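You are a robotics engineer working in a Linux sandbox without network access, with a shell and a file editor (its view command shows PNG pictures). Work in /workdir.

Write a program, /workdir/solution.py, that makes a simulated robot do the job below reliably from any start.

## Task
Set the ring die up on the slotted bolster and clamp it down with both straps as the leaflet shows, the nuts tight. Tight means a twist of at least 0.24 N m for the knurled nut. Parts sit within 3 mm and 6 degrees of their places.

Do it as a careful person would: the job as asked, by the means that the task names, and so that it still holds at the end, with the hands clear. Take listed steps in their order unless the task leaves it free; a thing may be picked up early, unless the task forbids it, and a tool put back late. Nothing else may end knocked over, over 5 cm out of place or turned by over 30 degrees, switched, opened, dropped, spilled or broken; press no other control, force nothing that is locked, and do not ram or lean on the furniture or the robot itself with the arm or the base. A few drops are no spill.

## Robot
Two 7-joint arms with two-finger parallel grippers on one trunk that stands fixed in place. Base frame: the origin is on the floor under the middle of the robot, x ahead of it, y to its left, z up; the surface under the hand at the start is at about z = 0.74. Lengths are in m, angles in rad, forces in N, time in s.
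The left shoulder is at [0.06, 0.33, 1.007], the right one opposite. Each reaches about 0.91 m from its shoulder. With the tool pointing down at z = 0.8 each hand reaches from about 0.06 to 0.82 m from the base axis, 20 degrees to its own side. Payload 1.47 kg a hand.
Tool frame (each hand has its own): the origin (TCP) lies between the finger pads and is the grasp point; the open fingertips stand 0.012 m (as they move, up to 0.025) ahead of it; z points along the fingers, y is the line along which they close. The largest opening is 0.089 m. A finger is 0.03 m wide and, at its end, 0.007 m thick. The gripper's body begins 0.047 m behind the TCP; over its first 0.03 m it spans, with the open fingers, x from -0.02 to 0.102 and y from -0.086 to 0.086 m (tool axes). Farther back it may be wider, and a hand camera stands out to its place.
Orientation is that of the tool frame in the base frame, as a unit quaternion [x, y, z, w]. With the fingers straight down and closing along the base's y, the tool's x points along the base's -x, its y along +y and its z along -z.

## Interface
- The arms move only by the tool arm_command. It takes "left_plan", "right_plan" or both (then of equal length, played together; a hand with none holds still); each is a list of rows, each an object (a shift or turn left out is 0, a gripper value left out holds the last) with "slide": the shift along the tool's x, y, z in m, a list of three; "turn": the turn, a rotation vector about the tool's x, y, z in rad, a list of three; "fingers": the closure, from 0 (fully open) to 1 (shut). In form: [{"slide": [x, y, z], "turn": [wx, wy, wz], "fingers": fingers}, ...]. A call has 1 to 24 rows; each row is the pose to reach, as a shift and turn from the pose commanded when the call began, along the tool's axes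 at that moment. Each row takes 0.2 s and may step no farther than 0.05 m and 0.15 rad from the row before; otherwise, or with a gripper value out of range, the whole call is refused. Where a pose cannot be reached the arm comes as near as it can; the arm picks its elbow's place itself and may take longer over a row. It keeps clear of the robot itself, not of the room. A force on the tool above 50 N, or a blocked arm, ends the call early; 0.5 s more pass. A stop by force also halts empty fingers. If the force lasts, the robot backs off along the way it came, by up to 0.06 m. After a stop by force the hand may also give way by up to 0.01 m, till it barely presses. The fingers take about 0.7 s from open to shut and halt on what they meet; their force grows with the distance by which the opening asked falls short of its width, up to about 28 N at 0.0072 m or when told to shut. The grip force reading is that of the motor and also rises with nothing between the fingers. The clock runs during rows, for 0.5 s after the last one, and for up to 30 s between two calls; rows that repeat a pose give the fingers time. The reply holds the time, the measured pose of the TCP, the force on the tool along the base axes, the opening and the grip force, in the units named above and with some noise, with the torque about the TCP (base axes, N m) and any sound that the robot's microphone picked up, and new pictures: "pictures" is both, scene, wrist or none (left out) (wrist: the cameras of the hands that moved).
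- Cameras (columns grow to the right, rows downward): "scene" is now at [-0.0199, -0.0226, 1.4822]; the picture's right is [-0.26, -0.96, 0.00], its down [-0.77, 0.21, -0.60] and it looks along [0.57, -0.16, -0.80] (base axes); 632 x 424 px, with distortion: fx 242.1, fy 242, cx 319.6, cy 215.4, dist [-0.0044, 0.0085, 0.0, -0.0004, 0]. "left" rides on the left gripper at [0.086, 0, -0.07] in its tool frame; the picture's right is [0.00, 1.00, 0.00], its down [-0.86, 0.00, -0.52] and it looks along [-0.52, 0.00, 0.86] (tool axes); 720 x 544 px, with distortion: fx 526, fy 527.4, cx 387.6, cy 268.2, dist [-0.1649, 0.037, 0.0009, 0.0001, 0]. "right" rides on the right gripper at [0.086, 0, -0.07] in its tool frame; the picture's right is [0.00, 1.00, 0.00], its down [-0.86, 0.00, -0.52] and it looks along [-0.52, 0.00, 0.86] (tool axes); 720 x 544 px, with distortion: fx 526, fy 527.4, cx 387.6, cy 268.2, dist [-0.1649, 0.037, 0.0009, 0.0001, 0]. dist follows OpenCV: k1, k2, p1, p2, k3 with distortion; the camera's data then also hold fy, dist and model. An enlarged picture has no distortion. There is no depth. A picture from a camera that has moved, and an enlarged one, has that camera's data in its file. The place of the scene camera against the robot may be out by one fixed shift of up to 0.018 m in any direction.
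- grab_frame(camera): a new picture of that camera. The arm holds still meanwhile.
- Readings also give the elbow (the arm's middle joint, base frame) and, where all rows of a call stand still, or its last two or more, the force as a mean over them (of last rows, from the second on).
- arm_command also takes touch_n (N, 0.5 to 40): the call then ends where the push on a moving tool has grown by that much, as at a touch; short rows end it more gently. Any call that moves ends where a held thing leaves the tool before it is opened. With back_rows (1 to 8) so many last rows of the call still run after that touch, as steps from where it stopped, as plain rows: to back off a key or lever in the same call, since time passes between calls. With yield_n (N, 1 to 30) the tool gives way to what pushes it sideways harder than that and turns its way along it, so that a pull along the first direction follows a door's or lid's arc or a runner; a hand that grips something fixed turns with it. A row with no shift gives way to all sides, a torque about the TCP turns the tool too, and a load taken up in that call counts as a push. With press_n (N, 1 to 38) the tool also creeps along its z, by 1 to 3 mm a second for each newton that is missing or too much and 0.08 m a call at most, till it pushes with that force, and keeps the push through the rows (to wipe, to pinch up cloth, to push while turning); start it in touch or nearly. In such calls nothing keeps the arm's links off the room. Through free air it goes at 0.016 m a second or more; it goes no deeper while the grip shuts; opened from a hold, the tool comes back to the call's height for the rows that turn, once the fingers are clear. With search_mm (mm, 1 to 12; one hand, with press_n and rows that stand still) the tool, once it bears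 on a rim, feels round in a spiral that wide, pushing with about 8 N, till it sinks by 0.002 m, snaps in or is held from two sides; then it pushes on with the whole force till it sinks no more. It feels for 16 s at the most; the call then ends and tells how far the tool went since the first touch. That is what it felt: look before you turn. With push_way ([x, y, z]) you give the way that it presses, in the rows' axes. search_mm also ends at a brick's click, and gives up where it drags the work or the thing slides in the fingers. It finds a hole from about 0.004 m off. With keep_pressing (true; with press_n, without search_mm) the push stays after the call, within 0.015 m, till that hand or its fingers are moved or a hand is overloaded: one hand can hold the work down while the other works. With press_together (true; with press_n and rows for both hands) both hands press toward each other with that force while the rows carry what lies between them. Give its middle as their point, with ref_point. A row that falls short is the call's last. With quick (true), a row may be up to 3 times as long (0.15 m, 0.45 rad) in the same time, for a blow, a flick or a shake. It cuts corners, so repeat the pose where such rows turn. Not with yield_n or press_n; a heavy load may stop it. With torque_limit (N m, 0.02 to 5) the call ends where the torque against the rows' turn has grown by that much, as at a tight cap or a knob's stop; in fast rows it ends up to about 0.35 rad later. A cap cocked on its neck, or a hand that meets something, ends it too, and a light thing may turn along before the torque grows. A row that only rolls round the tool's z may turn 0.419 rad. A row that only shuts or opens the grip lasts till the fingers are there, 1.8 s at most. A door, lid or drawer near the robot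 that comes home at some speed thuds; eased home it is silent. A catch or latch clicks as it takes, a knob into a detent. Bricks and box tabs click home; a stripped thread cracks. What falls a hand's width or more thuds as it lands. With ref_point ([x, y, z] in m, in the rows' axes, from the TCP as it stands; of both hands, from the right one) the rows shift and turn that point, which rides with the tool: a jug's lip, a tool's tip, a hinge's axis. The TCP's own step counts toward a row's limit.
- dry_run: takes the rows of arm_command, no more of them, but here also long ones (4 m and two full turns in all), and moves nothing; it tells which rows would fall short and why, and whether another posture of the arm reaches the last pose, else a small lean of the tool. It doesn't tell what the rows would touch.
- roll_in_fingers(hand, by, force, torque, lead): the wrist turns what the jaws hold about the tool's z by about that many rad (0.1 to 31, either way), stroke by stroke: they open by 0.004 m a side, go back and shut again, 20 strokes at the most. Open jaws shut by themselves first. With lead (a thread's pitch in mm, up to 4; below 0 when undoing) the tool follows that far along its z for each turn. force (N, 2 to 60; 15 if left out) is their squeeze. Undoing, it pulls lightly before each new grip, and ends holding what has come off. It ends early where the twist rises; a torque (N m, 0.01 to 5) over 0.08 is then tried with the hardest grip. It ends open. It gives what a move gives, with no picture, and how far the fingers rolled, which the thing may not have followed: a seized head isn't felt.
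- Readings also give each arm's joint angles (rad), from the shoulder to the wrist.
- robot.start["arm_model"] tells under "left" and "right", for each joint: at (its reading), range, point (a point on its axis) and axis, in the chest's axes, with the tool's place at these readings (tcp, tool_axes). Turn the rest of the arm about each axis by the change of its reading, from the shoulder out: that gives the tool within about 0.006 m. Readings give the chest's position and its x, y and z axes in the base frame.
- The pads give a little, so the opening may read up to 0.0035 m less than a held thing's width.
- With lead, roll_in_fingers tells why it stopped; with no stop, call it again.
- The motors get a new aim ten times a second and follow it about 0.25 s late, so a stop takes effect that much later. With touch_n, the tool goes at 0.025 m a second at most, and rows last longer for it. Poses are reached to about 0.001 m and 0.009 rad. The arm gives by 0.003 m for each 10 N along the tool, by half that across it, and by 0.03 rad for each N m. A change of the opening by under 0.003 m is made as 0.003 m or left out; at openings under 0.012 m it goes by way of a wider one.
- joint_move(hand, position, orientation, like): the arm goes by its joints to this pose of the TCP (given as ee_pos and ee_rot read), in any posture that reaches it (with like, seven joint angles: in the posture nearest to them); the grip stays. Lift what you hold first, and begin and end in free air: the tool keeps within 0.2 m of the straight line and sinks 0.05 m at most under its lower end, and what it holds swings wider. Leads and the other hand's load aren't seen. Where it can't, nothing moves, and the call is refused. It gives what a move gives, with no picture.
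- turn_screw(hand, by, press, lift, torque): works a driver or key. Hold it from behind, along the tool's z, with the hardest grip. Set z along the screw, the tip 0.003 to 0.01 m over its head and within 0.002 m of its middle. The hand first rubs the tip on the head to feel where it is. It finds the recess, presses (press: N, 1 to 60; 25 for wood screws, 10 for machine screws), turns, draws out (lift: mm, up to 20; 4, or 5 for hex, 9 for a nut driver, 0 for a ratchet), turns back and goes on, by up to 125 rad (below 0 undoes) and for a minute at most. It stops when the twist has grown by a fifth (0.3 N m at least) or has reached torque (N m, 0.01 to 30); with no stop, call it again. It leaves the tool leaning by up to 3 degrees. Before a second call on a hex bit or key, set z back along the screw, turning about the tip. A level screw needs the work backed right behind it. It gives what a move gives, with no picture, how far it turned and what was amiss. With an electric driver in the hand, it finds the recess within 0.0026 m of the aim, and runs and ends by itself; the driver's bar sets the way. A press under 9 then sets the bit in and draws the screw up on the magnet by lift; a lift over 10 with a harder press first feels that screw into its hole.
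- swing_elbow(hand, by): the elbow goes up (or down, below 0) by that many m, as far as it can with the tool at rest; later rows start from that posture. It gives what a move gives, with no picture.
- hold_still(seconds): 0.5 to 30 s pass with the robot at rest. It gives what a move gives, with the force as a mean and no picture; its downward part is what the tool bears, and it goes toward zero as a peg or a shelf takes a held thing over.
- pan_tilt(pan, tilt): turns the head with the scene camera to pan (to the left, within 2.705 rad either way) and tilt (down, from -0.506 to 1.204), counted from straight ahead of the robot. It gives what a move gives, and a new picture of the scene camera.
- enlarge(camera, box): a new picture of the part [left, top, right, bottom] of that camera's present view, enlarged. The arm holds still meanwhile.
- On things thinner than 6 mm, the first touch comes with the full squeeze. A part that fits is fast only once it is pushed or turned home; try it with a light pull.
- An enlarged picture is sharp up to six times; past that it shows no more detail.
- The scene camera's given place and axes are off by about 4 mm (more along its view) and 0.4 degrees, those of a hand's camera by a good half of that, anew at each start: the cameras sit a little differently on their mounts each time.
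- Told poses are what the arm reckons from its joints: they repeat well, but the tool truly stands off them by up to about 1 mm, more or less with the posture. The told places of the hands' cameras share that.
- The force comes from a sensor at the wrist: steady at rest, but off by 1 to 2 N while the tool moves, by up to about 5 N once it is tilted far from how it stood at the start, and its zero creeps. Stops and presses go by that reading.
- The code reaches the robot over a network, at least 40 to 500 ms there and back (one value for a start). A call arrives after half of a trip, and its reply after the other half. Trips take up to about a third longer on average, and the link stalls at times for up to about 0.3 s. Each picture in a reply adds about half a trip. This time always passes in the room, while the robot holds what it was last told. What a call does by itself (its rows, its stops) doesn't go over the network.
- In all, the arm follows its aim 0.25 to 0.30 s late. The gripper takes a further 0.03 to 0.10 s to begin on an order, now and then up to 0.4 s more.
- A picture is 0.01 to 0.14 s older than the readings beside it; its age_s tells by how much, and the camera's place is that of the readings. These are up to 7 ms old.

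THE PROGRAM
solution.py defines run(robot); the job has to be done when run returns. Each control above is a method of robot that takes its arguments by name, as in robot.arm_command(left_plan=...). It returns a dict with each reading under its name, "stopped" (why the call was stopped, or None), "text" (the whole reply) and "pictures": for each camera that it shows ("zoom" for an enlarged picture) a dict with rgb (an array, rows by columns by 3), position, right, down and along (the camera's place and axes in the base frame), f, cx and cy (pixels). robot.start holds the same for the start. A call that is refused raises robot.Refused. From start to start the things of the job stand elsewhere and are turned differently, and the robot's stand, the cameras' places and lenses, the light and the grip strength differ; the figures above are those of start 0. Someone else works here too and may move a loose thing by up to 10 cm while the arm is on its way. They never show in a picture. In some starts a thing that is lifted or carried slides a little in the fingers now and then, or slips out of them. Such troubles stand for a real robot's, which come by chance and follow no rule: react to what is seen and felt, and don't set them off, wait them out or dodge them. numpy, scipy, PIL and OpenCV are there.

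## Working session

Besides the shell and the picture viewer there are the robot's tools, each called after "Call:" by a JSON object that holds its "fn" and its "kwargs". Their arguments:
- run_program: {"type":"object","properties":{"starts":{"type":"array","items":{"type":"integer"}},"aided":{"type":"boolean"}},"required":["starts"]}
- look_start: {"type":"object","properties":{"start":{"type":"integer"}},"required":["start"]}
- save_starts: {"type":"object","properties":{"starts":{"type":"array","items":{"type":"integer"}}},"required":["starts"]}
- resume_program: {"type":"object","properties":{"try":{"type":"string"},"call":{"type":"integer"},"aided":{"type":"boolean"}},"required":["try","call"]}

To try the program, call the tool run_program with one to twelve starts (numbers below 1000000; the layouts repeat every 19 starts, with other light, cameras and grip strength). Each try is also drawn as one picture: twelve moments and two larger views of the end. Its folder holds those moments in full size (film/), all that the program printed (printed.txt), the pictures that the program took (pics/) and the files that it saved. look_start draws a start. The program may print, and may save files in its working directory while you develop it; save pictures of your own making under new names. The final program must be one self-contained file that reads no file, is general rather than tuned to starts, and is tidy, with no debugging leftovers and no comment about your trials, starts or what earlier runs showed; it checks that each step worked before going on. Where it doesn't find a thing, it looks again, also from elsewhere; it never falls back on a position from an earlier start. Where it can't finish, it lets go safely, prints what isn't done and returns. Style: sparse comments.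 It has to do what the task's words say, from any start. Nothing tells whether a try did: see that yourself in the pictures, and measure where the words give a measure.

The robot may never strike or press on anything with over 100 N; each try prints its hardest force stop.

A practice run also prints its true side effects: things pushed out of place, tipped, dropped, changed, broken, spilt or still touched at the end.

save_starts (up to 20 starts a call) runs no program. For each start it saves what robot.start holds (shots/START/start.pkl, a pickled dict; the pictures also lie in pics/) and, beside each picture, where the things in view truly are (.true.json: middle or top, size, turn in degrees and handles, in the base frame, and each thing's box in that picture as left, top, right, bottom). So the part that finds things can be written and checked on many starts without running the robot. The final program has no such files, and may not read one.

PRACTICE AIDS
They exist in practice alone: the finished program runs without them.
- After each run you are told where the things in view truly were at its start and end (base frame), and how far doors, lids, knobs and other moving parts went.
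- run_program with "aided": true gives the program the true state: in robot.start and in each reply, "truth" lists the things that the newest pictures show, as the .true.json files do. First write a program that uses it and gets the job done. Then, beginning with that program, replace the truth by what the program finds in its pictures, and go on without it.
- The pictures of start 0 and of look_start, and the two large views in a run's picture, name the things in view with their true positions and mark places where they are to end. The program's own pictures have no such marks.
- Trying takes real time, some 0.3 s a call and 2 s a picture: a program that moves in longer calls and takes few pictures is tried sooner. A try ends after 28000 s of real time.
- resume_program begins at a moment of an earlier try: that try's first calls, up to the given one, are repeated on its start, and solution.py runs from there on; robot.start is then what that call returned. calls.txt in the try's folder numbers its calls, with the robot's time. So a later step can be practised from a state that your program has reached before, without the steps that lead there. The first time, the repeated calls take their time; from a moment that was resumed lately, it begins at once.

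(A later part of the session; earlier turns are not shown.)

View /workdir/dbg/layouts.png

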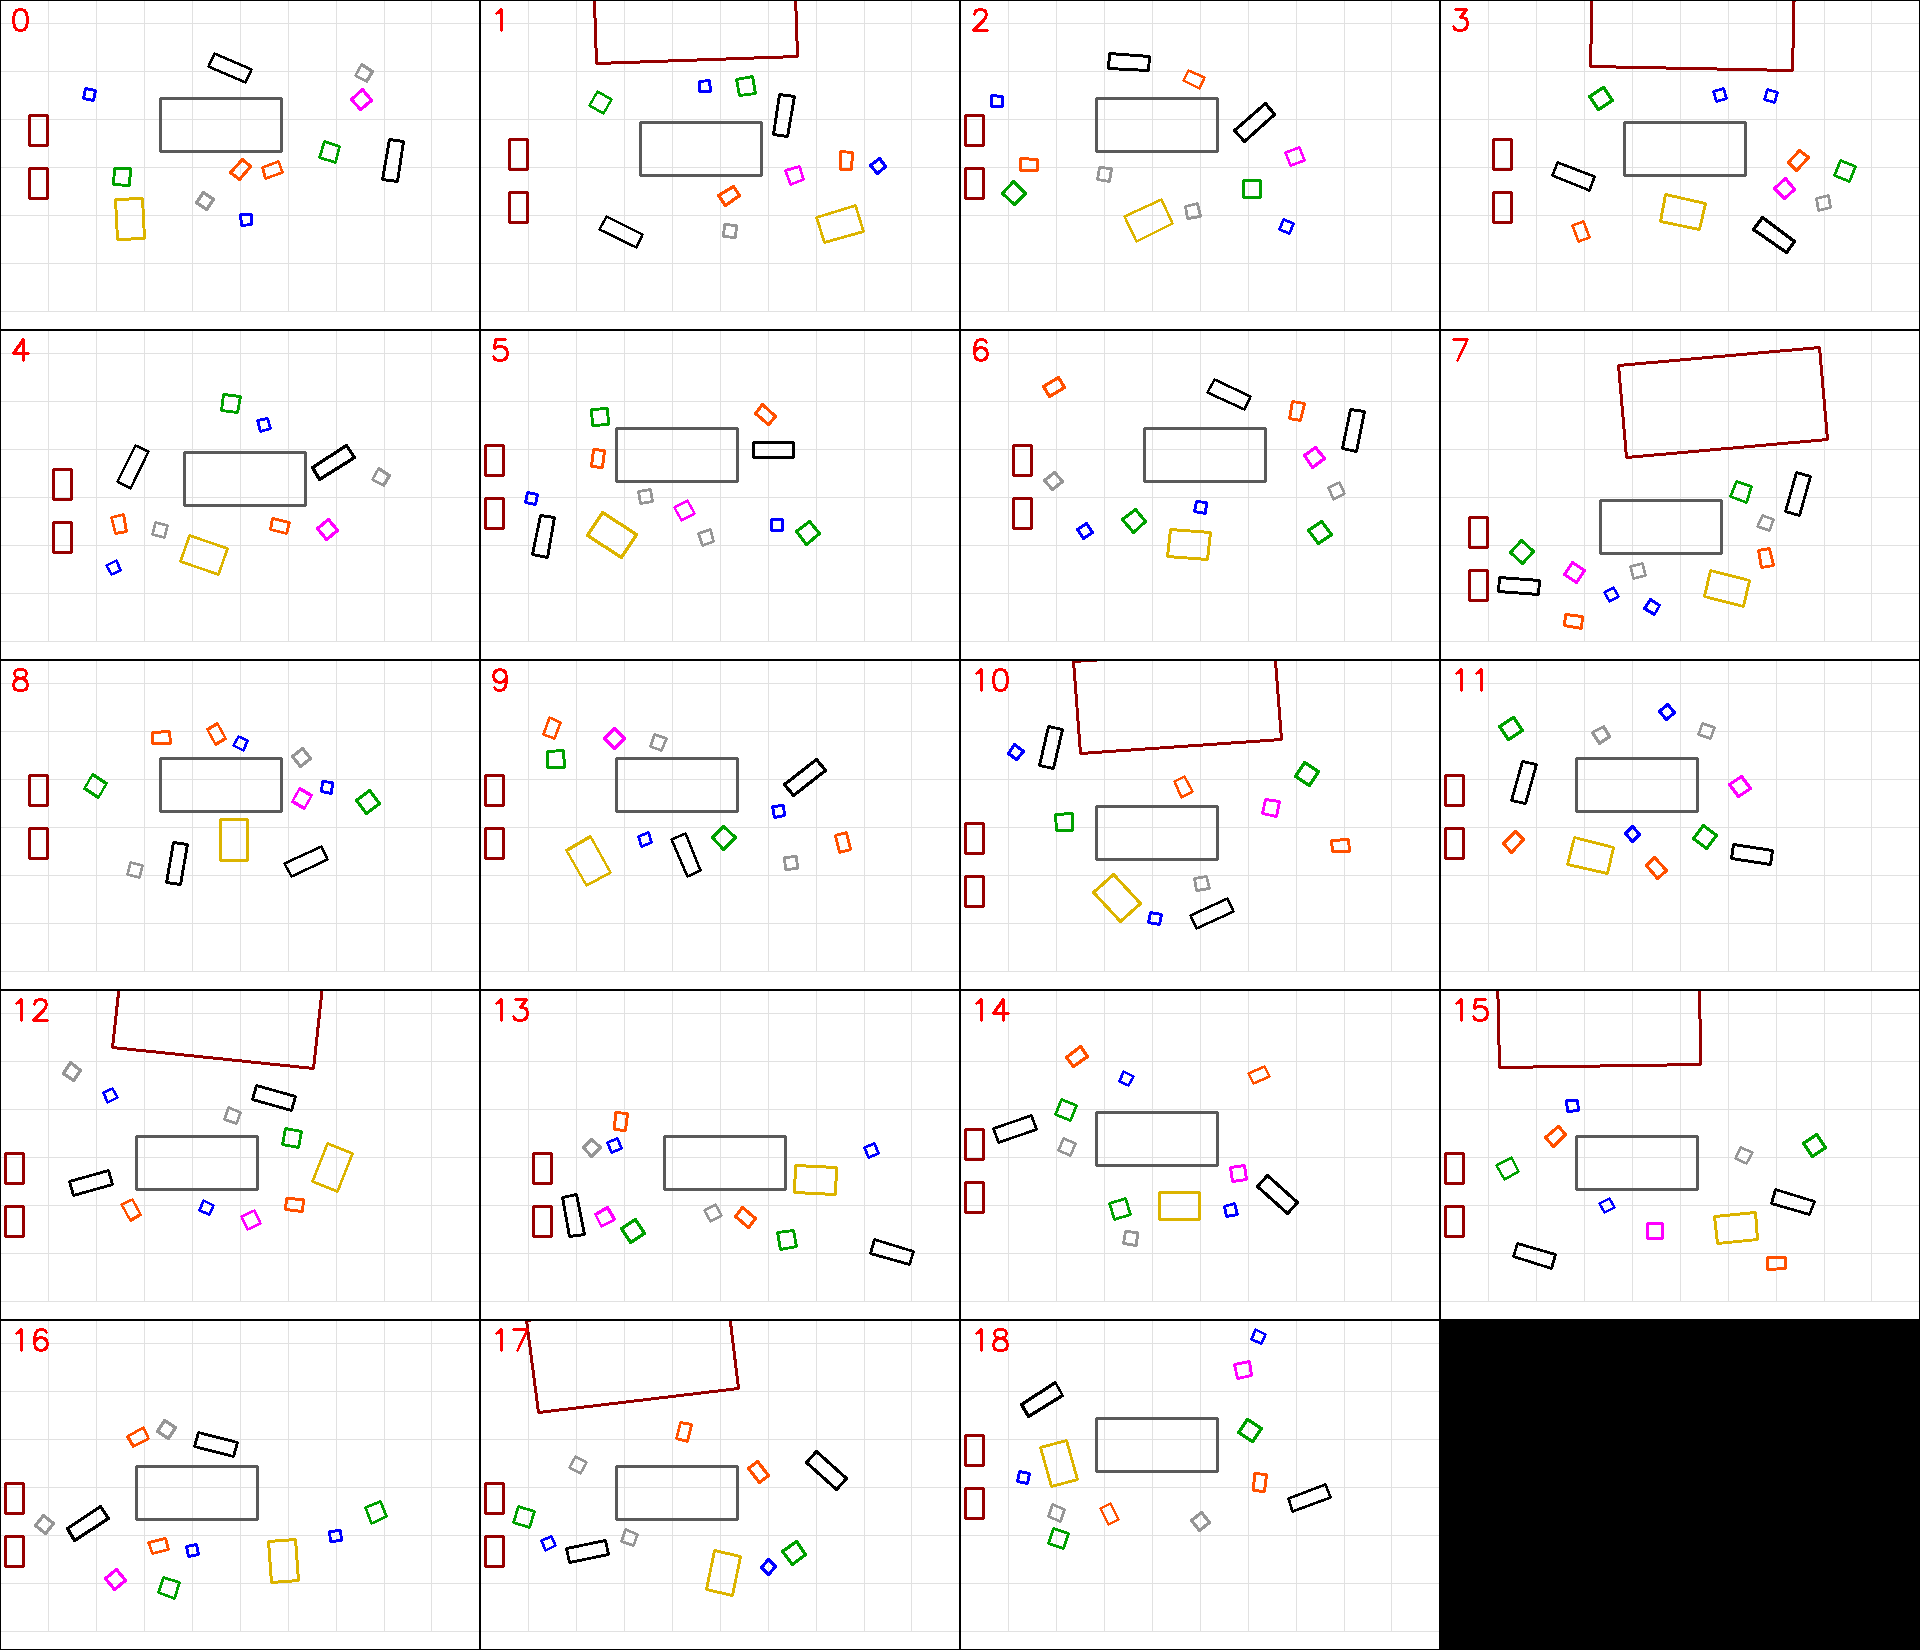

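```bash
cd /workdir; cat > solution.py <<'EOF'
import numpy as np
from scipy.spatial.transform import Rotation as Rot
def run(robot):
    s = robot.start
    r = robot.enlarge(camera='scene', box=[245, 45, 405, 170])
    R = Rot.from_euler('y', 180-20, degrees=True)
    try:
        r = robot.joint_move(hand='right', position=[0.53, -0.14, 1.05], orientation=list(R.as_quat()))
        print(r['text'])
    except robot.Refused as e:
        print('refused', e)
    r = robot.grab_frame(camera='right')
    print(r['text'])
    for b in ([120,100,400,310],[380,100,660,310],[120,260,400,470],[380,260,660,470]):
        robot.enlarge(camera='right', box=b)
EOF
```

```text
(no output)
```

Call:
{"fn": "run_program", "kwargs": {"starts": [14]}}

```text
start 14: the program ran to its end; ended at 2 s after 7 calls; force stops 0; side effects: none; picture: runs/003_start14/film.png
truly, at the start (base frame, m): die holder middle [0.4, -0.157, 0.749], turned -90.0 degrees; ring die middle [0.468, -0.28, 0.754], turned 10.0 degrees; tee bolt middle [0.665, -0.046, 0.776], turned 67.0 degrees; heel block middle [0.711, 0.056, 0.75], turned 36.0 degrees; clamp strap middle [0.56, 0.186, 0.746], turned 109.0 degrees; thick washer middle [0.523, 0.077, 0.744], turned 156.0 degrees; tee bolt middle [0.391, -0.264, 0.776], turned 104.0 degrees; heel block middle [0.673, -0.323, 0.75], turned -155.0 degrees; clamp strap middle [0.424, -0.362, 0.746], turned -132.0 degrees; thick washer middle [0.333, -0.056, 0.744], turned 83.0 degrees; knurled nut middle [0.6, 0.079, 0.749], turned 66.0 degrees; knurled nut middle [0.394, -0.033, 0.749], turned 108.0 degrees; clip carton middle [0.418, 0.27, 0.749], turned 0.0 degrees; slotted bolster middle [0.539, -0.11, 0.76], turned -90.0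 degrees; tag carton middle [0.528, 0.27, 0.749], turned 0.0 degrees; brown mailer right inner wall middle [0.461, 0.341, 0.741], turned to 0.0 degrees (shut 90.0, open 0.0)
truly, at the end (base frame, m): die holder middle [0.4, -0.157, 0.749], turned -90.0 degrees; ring die middle [0.468, -0.28, 0.754], turned 10.0 degrees; tee bolt middle [0.665, -0.046, 0.776], turned 67.0 degrees; heel block middle [0.711, 0.056, 0.75], turned 36.0 degrees; clamp strap middle [0.56, 0.186, 0.746], turned 109.0 degrees; thick washer middle [0.523, 0.077, 0.744], turned 156.0 degrees; tee bolt middle [0.391, -0.264, 0.776], turned 104.0 degrees; heel block middle [0.673, -0.323, 0.75], turned -155.0 degrees; clamp strap middle [0.424, -0.362, 0.746], turned -132.0 degrees; thick washer middle [0.333, -0.056, 0.744], turned 83.0 degrees; knurled nut middle [0.6, 0.079, 0.749], turned 66.0 degrees; knurled nut middle [0.394, -0.033, 0.749], turned 108.0 degrees; slotted bolster middle [0.539, -0.11, 0.76], turned -90.0 degrees; clip carton middle [0.418, 0.27, 0.749], turned 0.0 degrees; leaflet middle [0.822, -0.221, 0.873], turned -90.0 degrees; tag carton middle [0.528, 0.27, 0.749], turned 0.0 degrees
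truly, parts that move: brown mailer right inner wall turns from 90 (shut) to 0 (open) degrees: 0 at the start, 0 to 0 on the way, 0 at the end
time: 1.5
left_ee_pos: [0.3787, 0.0993, 1.0691]
left_ee_rot: [-0.001, 1.0, 0.0, 0.0]
left_force: [0.0, 0.3, 0.1]
left_moment: [-0.04, 0.01, -0.01]
left_finger_gap: 0.0887
left_finger_force: 0.1
left_joint angles: [0.885, -0.298, -0.22, 2.046, -0.065, 1.388, -2.454]
left_elbow: [0.045, 0.366, 1.3021]
right_ee_pos: [0.5303, -0.1391, 1.0496]
right_ee_rot: [-0.001, 0.985, -0.003, 0.17]
right_force: [0.2, 0.0, 0.0]
right_moment: [0.01, 0.04, 0.01]
right_finger_gap: 0.0887
right_finger_force: 0.1
right_joint angles: [1.223, -0.187, -0.728, 2.049, -0.353, 0.956, -2.492]
right_elbow: [0.0869, -0.357, 1.3021]
chest position: [-0.0, 0.0, 1.007]
chest axes: [[1.0, 0.0001, 0.0], [-0.0001, 1.0, 0.0], [0.0, 0.0, 1.0]]
head pan, tilt: [-0.216, 0.951]
taken
```

```bash
cd /workdir; ls runs/003_start14/pics; python3 - <<'EOF'
import cv2, numpy as np
d='runs/003_start14/pics/'
ims=[cv2.imread(d+f'00{i}_zoom.png') for i in (4,5,6,7)]
print([i.shape for i in ims])
cv2.imwrite('dbg/leaf.png',cv2.rotate(np.vstack([np.hstack(ims[:2]),np.hstack(ims[2:])]),cv2.ROTATE_180))
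EOF
```

```text
000_left.json
000_left.png
000_right.json
000_right.png
000_scene.json
000_scene.png
001_zoom.json
001_zoom.png
003_right.json
003_right.png
004_zoom.json
004_zoom.png
005_zoom.json
005_zoom.png
006_zoom.json
006_zoom.png
007_zoom.json
007_zoom.png
[(546, 720, 3), (546, 720, 3), (546, 720, 3), (546, 720, 3)]
```

View /workdir/runs/003_start14/pics/001_zoom.png

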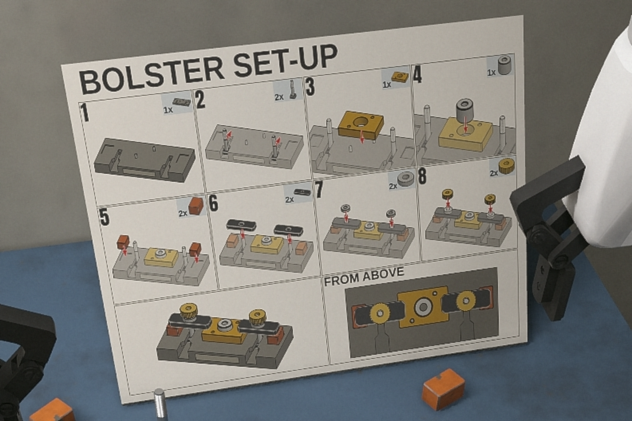

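View /workdir/dbg/leaf.png

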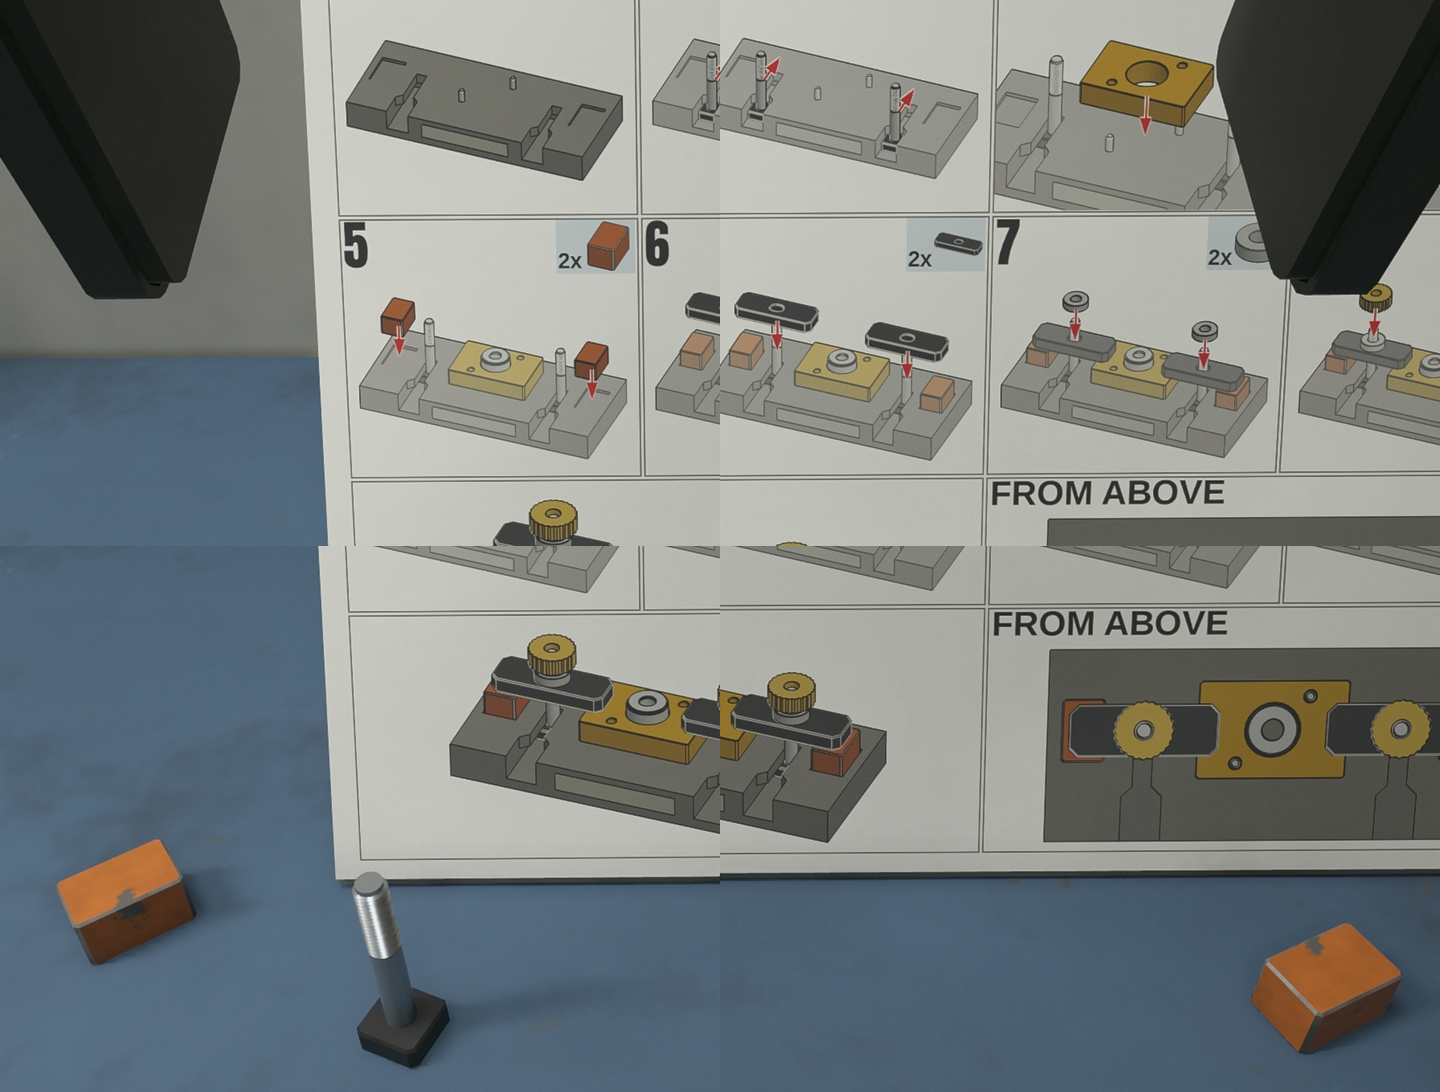

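```bash
cd /workdir; cat > solution.py <<'EOF'
import numpy as np, time
from scipy.spatial.transform import Rotation as Rot
def down(yaw, pitch=0.0):
    return Rot.from_euler('z', yaw) * Rot.from_euler('y', np.pi + pitch)
class A:
    def __init__(s, robot, hand):
        s.robot, s.hand, s.r = robot, hand, robot.start
    def pose(s):
        return np.array(s.r[s.hand+'_ee_pos']), Rot.from_quat(s.r[s.hand+'_ee_rot'])
    def jm(s, p, R, like=None):
        kw = {} if like is None else dict(like=like)
        t=time.time()
        try:
            s.r = s.robot.joint_move(hand=s.hand, position=list(map(float,p)), orientation=list(map(float,R.as_quat())), **kw)
        except s.robot.Refused as e:
            print('refused', e); return
        s.show('jm',p,R)
    def show(s,w,p,R):
        p1,R1=s.pose()
        print(w, s.r['time'], np.round((p1-p)*1000,1), np.round((R.inv()*R1).as_rotvec(),4), s.r[s.hand+'_joint angles'], s.r[s.hand+'_force'], s.r[s.hand+'_finger_gap'], s.r['stopped'])
    def line(s, p, R=None, step=0.04, fingers=None, **kw):
        p0,R0=s.pose()
        R = R0 if R is None else R
        d=R0.inv().apply(np.array(p)-p0); w=(R0.inv()*R).as_rotvec()
        n=int(max(1,np.ceil(np.linalg.norm(d)/step),np.ceil(np.linalg.norm(w)/0.14)))
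        rows=[dict(slide=list(d*(i+1)/n),turn=list(w*(i+1)/n)) for i in range(n)]
        if fingers is not None:
            for r in rows: r['fingers']=fingers
        s.r=s.robot.arm_command(**{s.hand+'_plan':rows},**kw)
        s.show('line',np.array(p),R)
    def grip(s,f):
        s.r=s.robot.arm_command(**{s.hand+'_plan':[dict(fingers=f)]})
        print('grip',f,s.r['time'],s.r[s.hand+'_finger_gap'],s.r[s.hand+'_finger_force'])
    def shot(s, box=None):
        r = s.robot.grab_frame(camera=s.hand) if box is None else s.robot.enlarge(camera=s.hand, box=box)
        c=list(r['pictures'].values())[0]
        p,R=s.pose()
        print('shot', np.round(R.inv().apply(c['position']-p),4), np.round(R.inv().apply(c['along']),4), np.round(R.inv().apply(c['right']),4), list(r.keys()) if 0 else '')
    def view(s, tgt, yaw, dist, pitch=0.0, like=None):
        R=down(yaw,pitch)
        p=np.array(tgt)-R.apply(np.array([0.086,0,-0.07])+dist*np.array([-0.517,0,0.856]))
        az=np.arctan2(p[1]+0.33,p[0]-0.06)
        q7=(az-yaw)%(2*np.pi)-np.pi
        s.jm(p,R,[az,0,0,1.7,0,1.4,q7])
def run(robot):
    L,R=A(robot,'left'),A(robot,'right')
    L.jm([0.35,0.4,1.05],down(0))
    B=np.array([0.539,-0.11,0.77])
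    for yaw,pitch in [(0,0),(-0.8,0),(-1.57,0),(-3.14,0),(1.57,0),(1.57,0.54),(0,0.54),(-1.57,0.54)]:
        R.view(B,yaw,0.27,pitch)
        R.shot()
    R.view(B,0,0.27,0.54)
    for b in ([200,140,400,400],[380,140,580,400],[100,140,300,400],[480,140,680,400]):
        R.shot(b)
    for tgt,w in [([0.4,-0.157,0.758],130),([0.468,-0.28,0.76],70),([0.391,-0.264,0.775],110),([0.673,-0.323,0.755],70),([0.424,-0.362,0.75],130),([0.333,-0.056,0.745],60),([0.394,-0.033,0.75],60)]:
        for pitch in (0.54,-0.3):
            R.view(tgt,-0.5,0.25,pitch)
            R.shot([388-w,268-w*3//4,388+w,268+w*3//4])
    print(robot.dry_run(right_plan=[dict(slide=[-0.6,0,0])])['text'])
    print(robot.dry_run(right_plan=[dict(slide=[-0.01,0,0])]))
EOF
```

```text
(no output)
```

Call:
{"fn": "run_program", "kwargs": {"starts": [14]}}

```text
start 14: the program ran to its end; ended at 55 s after 52 calls; force stops 0; side effects: none; picture: runs/004_start14/film.png
truly, at the start (base frame, m): die holder middle [0.4, -0.157, 0.749], turned -90.0 degrees; ring die middle [0.468, -0.28, 0.754], turned 10.0 degrees; tee bolt middle [0.665, -0.046, 0.776], turned 67.0 degrees; heel block middle [0.711, 0.056, 0.75], turned 36.0 degrees; clamp strap middle [0.56, 0.186, 0.746], turned 109.0 degrees; thick washer middle [0.523, 0.077, 0.744], turned 156.0 degrees; tee bolt middle [0.391, -0.264, 0.776], turned 104.0 degrees; heel block middle [0.673, -0.323, 0.75], turned -155.0 degrees; clamp strap middle [0.424, -0.362, 0.746], turned -132.0 degrees; thick washer middle [0.333, -0.056, 0.744], turned 83.0 degrees; knurled nut middle [0.6, 0.079, 0.749], turned 66.0 degrees; knurled nut middle [0.394, -0.033, 0.749], turned 108.0 degrees; clip carton middle [0.418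, 0.27, 0.749], turned 0.0 degrees; slotted bolster middle [0.539, -0.11, 0.76], turned -90.0 degrees; tag carton middle [0.528, 0.27, 0.749], turned 0.0 degrees; brown mailer right inner wall middle [0.461, 0.341, 0.741], turned to 0.0 degrees (shut 90.0, open 0.0)
truly, at the end (base frame, m): die holder middle [0.4, -0.157, 0.749], turned -90.0 degrees; tee bolt middle [0.665, -0.046, 0.776], turned 67.0 degrees; heel block middle [0.711, 0.056, 0.75], turned 36.0 degrees; clamp strap middle [0.56, 0.186, 0.746], turned 109.0 degrees; thick washer middle [0.523, 0.077, 0.744], turned 156.0 degrees; tee bolt middle [0.391, -0.264, 0.776], turned 104.0 degrees; heel block middle [0.673, -0.323, 0.75], turned -155.0 degrees; clamp strap middle [0.424, -0.362, 0.746], turned -132.0 degrees; thick washer middle [0.333, -0.056, 0.744], turned 83.0 degrees; knurled nut middle [0.6, 0.079, 0.749], turned 66.0 degrees; knurled nut middle [0.394, -0.033, 0.749], turned 108.0 degrees; slotted bolster middle [0.539, -0.11, 0.76], turned -90.0 degrees; clip carton middle [0.418, 0.27, 0.749], turned 0.0 degrees; brown mailer right front ear middle [0.372, 0.419, 0.741], turned to -0.0 degrees (shut 90.0, open 0.0); brown mailer right outer wall middle [0.461, 0.41, 0.741], turned to -0.0 degrees (shut 90.0, open 0.0); brown mailer right wall top middle [0.461, 0.375, 0.741], turned to 0.0 degrees (shut 90.0, open 0.0)
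truly, parts that move: brown mailer right inner wall turns from 90 (shut) to 0 (open) degrees: 0 at the start, 0 to 0 on the way, 0 at the end; brown mailer right front ear turns from 90 (shut) to 0 (open) degrees: -0 at the start, -0 to -0 on the way, -0 at the end; brown mailer right outer wall turns from 90 (shut) to 0 (open) degrees: -0 at the start, -0 to -0 on the way, -0 at the end; brown mailer right wall top turns from 90 (shut) to 0 (open) degrees: 0 at the start, 0 to 0 on the way, 0 at the end
  0.8559] [-0.0011  1.     -0.0025] 
jm 36.6 [ 0.4  0.  -0.1] [ 0.0024 -0.0062  0.0012] [-0.183, 0.094, 0.169, 2.066, 0.223, 1.468, -2.731] [-0.1, -0.3, 0.4] 0.0887 None
shot [ 0.0861 -0.0002 -0.0705] [-0.5173  0.0016  0.8559] [ 0.0013  0.9999 -0.0011] 
jm 38.8 [ 0.2  0.3 -0.5] [ 0.0017 -0.001  -0.0015] [0.939, -0.789, -0.377, 2.889, -0.665, 0.984, -1.621] [0.1, -0.1, -0.2] 0.0887 None
shot [ 0.0861  0.     -0.0707] [-0.518   0.001   0.8555] [-9.0000e-04  1.0001e+00 -1.8000e-03] 
refused it found no way there; nothing moved
shot [ 0.0858 -0.0001 -0.0708] [-5.172e-01  5.000e-04  8.559e-01] [-0.0017  1.     -0.0016] 
jm 41.4 [ 0.3  0.2 -0.3] [-0.0017  0.0019 -0.001 ] [-0.422, 0.243, 0.571, 2.122, -0.527, 0.63, -2.121] [0.0, 0.5, -0.5] 0.0887 None
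shot [ 0.0864 -0.0003 -0.0707] [-5.201e-01  5.000e-04  8.541e-01] [-0.0016  1.0001 -0.0016] 
jm 43.3 [-0.   0.   0.5] [-0.0024 -0.0067  0.0024] [-0.368, 0.264, 0.169, 1.916, 0.113, 1.477, -2.871] [0.0, -0.2, 0.3] 0.0887 None
shot [ 0.0861 -0.0002 -0.0704] [-0.5168  0.0022  0.8562] [ 4.0e-04  1.0e+00 -2.4e-03] 
jm 45.5 [-0.2  0.7 -0.4] [ 0.0014 -0.001  -0.0034] [0.524, -0.757, -0.469, 2.962, -0.749, 0.768, -1.99] [0.0, 0.1, 0.1] 0.0887 None
shot [ 0.0855  0.     -0.0709] [-5.173e-01  6.000e-04  8.559e-01] [-6.e-04  1.e+00 -1.e-03] 
jm 48.0 [-0.   0.2  0.1] [-0.0005 -0.001   0.0009] [0.489, 0.093, -0.026, 2.182, 0.466, 1.234, -2.417] [-0.2, -0.5, 0.4] 0.0887 None
shot [ 0.0862 -0.0003 -0.0703] [-0.5185  0.0028  0.8551] [ 0.002   1.0001 -0.002 ] 
jm 50.2 [-0.7  0.2  0. ] [-0.0001 -0.0022  0.0027] [1.412, -0.159, -0.262, 2.519, -0.457, 0.859, -1.168] [-0.1, 0.3, -0.1] 0.0887 None
shot [ 0.0855 -0.     -0.0708] [-5.173e-01  5.000e-04  8.559e-01] [ 3.0000e-04  1.0001e+00 -4.0000e-04] 
jm 52.5 [ 0.2  0.2 -0.1] [-0.0028 -0.0024  0.0002] [0.267, 0.284, 0.197, 1.92, 0.4, 1.286, -2.358] [-0.2, -0.2, 0.3] 0.0887 None
shot [ 0.0859 -0.0002 -0.0707] [-0.5184  0.0025  0.8552] [ 7.0e-04  1.0e+00 -2.5e-03] 
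jm 54.6 [-0.3  0.3 -0.2] [-0.0047  0.0007 -0.0049] [1.005, -0.016, 0.03, 2.363, -0.41, 0.822, -1.325] [0.1, 0.1, -0.1] 0.0887 None
shot [ 0.0855  0.0001 -0.071 ] [-0.5168  0.      0.8561] [-0.0021  1.     -0.0012] 
right hand would fall short: row 1 (row 1: the arm is stretched; short by 0.044 m and 0.0 rad; no clear posture reaches the last pose from here; it does with the tool turned by [0.14, -0.489, 0.105] rad about the base axes)
{'stopped': None, 'text': 'every row is in reach', 'every row is in reach': '', 'pictures': {}}
```

```bash
cd /workdir; head -30 runs/004_start14/printed.txt; ls runs/004_start14/pics/*.png | xargs -n1 basename | tr '\n' ' '; cat > mont.py <<'EOF'
import sys, cv2, numpy as np, os
def mont(files, out, cols=3, scale=1.0, label=True):
    ims=[]
    for f in files:
        im=cv2.imread(f) if isinstance(f,str) else f
        im=cv2.resize(im,(int(720*scale),int(544*scale)),interpolation=cv2.INTER_AREA)
        if label and isinstance(f,str): cv2.putText(im,os.path.basename(f)[:-4],(5,18),0,0.55,(0,255,255),1)
        ims.append(im)
    while len(ims)%cols: ims.append(ims[0]*0)
    cv2.imwrite(out,np.vstack([np.hstack(ims[i:i+cols]) for i in range(0,len(ims),cols)]))
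if __name__=='__main__':
    mont(sys.argv[4:], sys.argv[1], int(sys.argv[2]), float(sys.argv[3]))
EOF
python3 mont.py dbg/m1.png 3 0.7 $(ls runs/004_start14/pics/*_right.png); python3 mont.py dbg/m2.png 4 0.65 $(ls runs/004_start14/pics/*_zoom.png)
```

```text
jm 1.6 [-0.4  0.5 -0.2] [ 0.004  0.002 -0.   ] [0.74, -0.859, -0.649, 2.325, -0.471, 1.564, -2.859] [0.3, -0.1, 0.0] 0.0887 None
jm 3.7 [-0.2  0.3 -0. ] [0.004 0.    0.002] [0.368, 0.07, 0.113, 2.066, -0.012, 1.007, -2.651] [0.1, -0.1, 0.0] 0.0887 None
shot [ 0.0859 -0.0001 -0.0706] [-0.52    0.0017  0.8542] [-7.0e-04  1.0e+00 -2.5e-03] 
jm 5.6 [ 0.3 -0.   0.6] [-0.0037  0.0016  0.0056] [0.312, 0.175, 0.229, 1.937, -0.044, 1.031, -1.777] [-0.1, -0.1, 0.1] 0.0887 None
shot [ 0.086  -0.0003 -0.0706] [-0.518   0.003   0.8553] [ 0.0019  1.     -0.0024] 
jm 7.3 [0.  0.  0.1] [0.     0.     0.0008] [0.328, 0.307, 0.215, 1.759, -0.073, 1.082, -1.002] [-0.1, 0.0, 0.1] 0.0887 None
shot [ 0.0858 -0.0004 -0.071 ] [-0.5155  0.002   0.8569] [ 4.e-04  1.e+00 -2.e-03] 
jm 9.8 [ 0.2 -0.2  0.1] [ 0.004   0.     -0.0004] [0.407, 0.384, -0.019, 1.641, 0.012, 1.115, 0.38] [0.0, 0.1, 0.0] 0.0887 None
shot [ 0.0854  0.0001 -0.0709] [-5.153e-01 -4.000e-04  8.570e-01] [6.e-04 1.e+00 9.e-04] 
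jm 12.4 [-0.2  0.5  0.2] [ 0.0014  0.0014 -0.0036] [0.531, 0.159, -0.204, 1.958, 0.035, 1.026, 1.878] [0.1, 0.0, 0.1] 0.0887 None
shot [ 0.0857  0.0001 -0.0706] [-0.5183 -0.0041  0.8552] [-0.0014  1.      0.0039] 
jm 13.9 [0.4 0.1 0.2] [-0.0013  0.0024  0.0003] [0.728, 0.548, -0.072, 1.407, -0.382, 1.543, 2.313] [-0.3, -0.1, -0.4] 0.0887 None
shot [ 0.0857  0.0001 -0.0707] [-0.5174 -0.0019  0.8557] [-0.0011  1.      0.0015] 
jm 20.3 [-0.2  0.5 -0.1] [ 0.0005  0.0029 -0.0019] [0.089, 0.979, 0.593, 0.754, -0.22, 1.984, -2.613] [-0.4, -0.2, 0.0] 0.0887 None
shot [ 0.0862 -0.0001 -0.0703] [-5.193e-01  2.000e-04  8.546e-01] [6.e-04 1.e+00 2.e-04] 
jm 22.7 [-0.1 -0.5 -0.2] [-0.0049 -0.0003  0.0009] [-0.19, 0.124, 0.377, 2.08, 0.616, 0.934, -1.759] [0.0, 0.2, 0.4] 0.0887 None
shot [ 0.0861 -0.0003 -0.0709] [-0.5166  0.0029  0.8562] [ 0.0019  1.     -0.0022] 
jm 25.1 [ 0.1 -0.3 -0.2] [ 0.     -0.0015  0.    ] [0.138, 0.942, 0.445, 0.775, -0.117, 1.963, -2.66] [-0.2, -0.4, 0.2] 0.0887 None
shot [ 0.0861  0.0003 -0.0703] [-5.193e-01  6.000e-04  8.546e-01] [ 1.e-03  1.e+00 -1.e-04] 
shot [ 0.0863  0.0004 -0.0703] [-5.193e-01  4.000e-04  8.546e-01] [ 7.e-04  1.e+00 -0.e+00] 
shot [ 0.0863  0.0005 -0.0703] [-5.194e-01  3.000e-04  8.545e-01] [ 5.e-04  1.e+00 -1.e-04] 
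shot [ 0.0863  0.0005 -0.0703] [-5.195e-01  4.000e-04  8.545e-01] [ 4.e-04  1.e+00 -2.e-04] 
jm 27.8 [-0.5 -0.3 -0.3] [0.0003 0.0033 0.0016] [0.148, 0.173, 0.056, 2.026, 0.337, 1.382, -2.574] [-0.1, -0.1, 0.2] 0.0887 None
shot [ 0.0862 -0.0001 -0.0707] [-0.5191  0.0024  0.8547] [ 3.4e-03  1.0e+00 -8.0e-04] 
jm 30.0 [-0.4  0.6 -0.5] [-0.0006 -0.0044  0.0033] [1.281, -0.396, -0.454, 2.676, -0.634, 0.86, -1.358] [0.2, 0.2, -0.1] 0.0887 None
shot [ 0.0854 -0.0003 -0.0709] [-0.5166  0.0029  0.8562] [ 7.0e-04  1.0e+00 -2.9e-03] 
jm 32.7 [-0.3 -0.2  0.2] [ 0.0013  0.0053 -0.0001] [-0.297, 0.374, 0.284, 1.751, 0.145, 1.517, -2.691] [-0.2, -0.2, 0.3] 0.0887 None
shot [ 0.0862 -0.0001 -0.0703] [-0.5197  0.0021  0.8543] [ 0.0016  1.     -0.0016] 
jm 34.7 [-0.7  0.6  0.1] [ 0.0026 -0.0053 -0.0016] [0.614, -0.44, -0.262, 2.761, -0.56, 0.684, -1.859] [0.2, 0.1, -0.1] 0.0887 None
shot [ 0.0855 -0.0004 -0.0709] [-0.5173  0.0017  0.8559] [-0.0011  1.     -0.0025] 
000_left.png 000_right.png 000_scene.png 003_right.png 006_right.png 008_right.png 010_right.png 013_right.png 015_right.png 018_right.png 020_right.png 022_zoom.png 023_zoom.png 024_zoom.png 026_zoom.png 028_zoom.png 030_zoom.png 033_zoom.png 035_zoom.png 037_zoom.png 040_zoom.png 042_zoom.png 044_zoom.png 046_zoom.png 049_zoom.png 051_zoom.png 053_zoom.png 056_zoom.png 058_zoom.png 
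```

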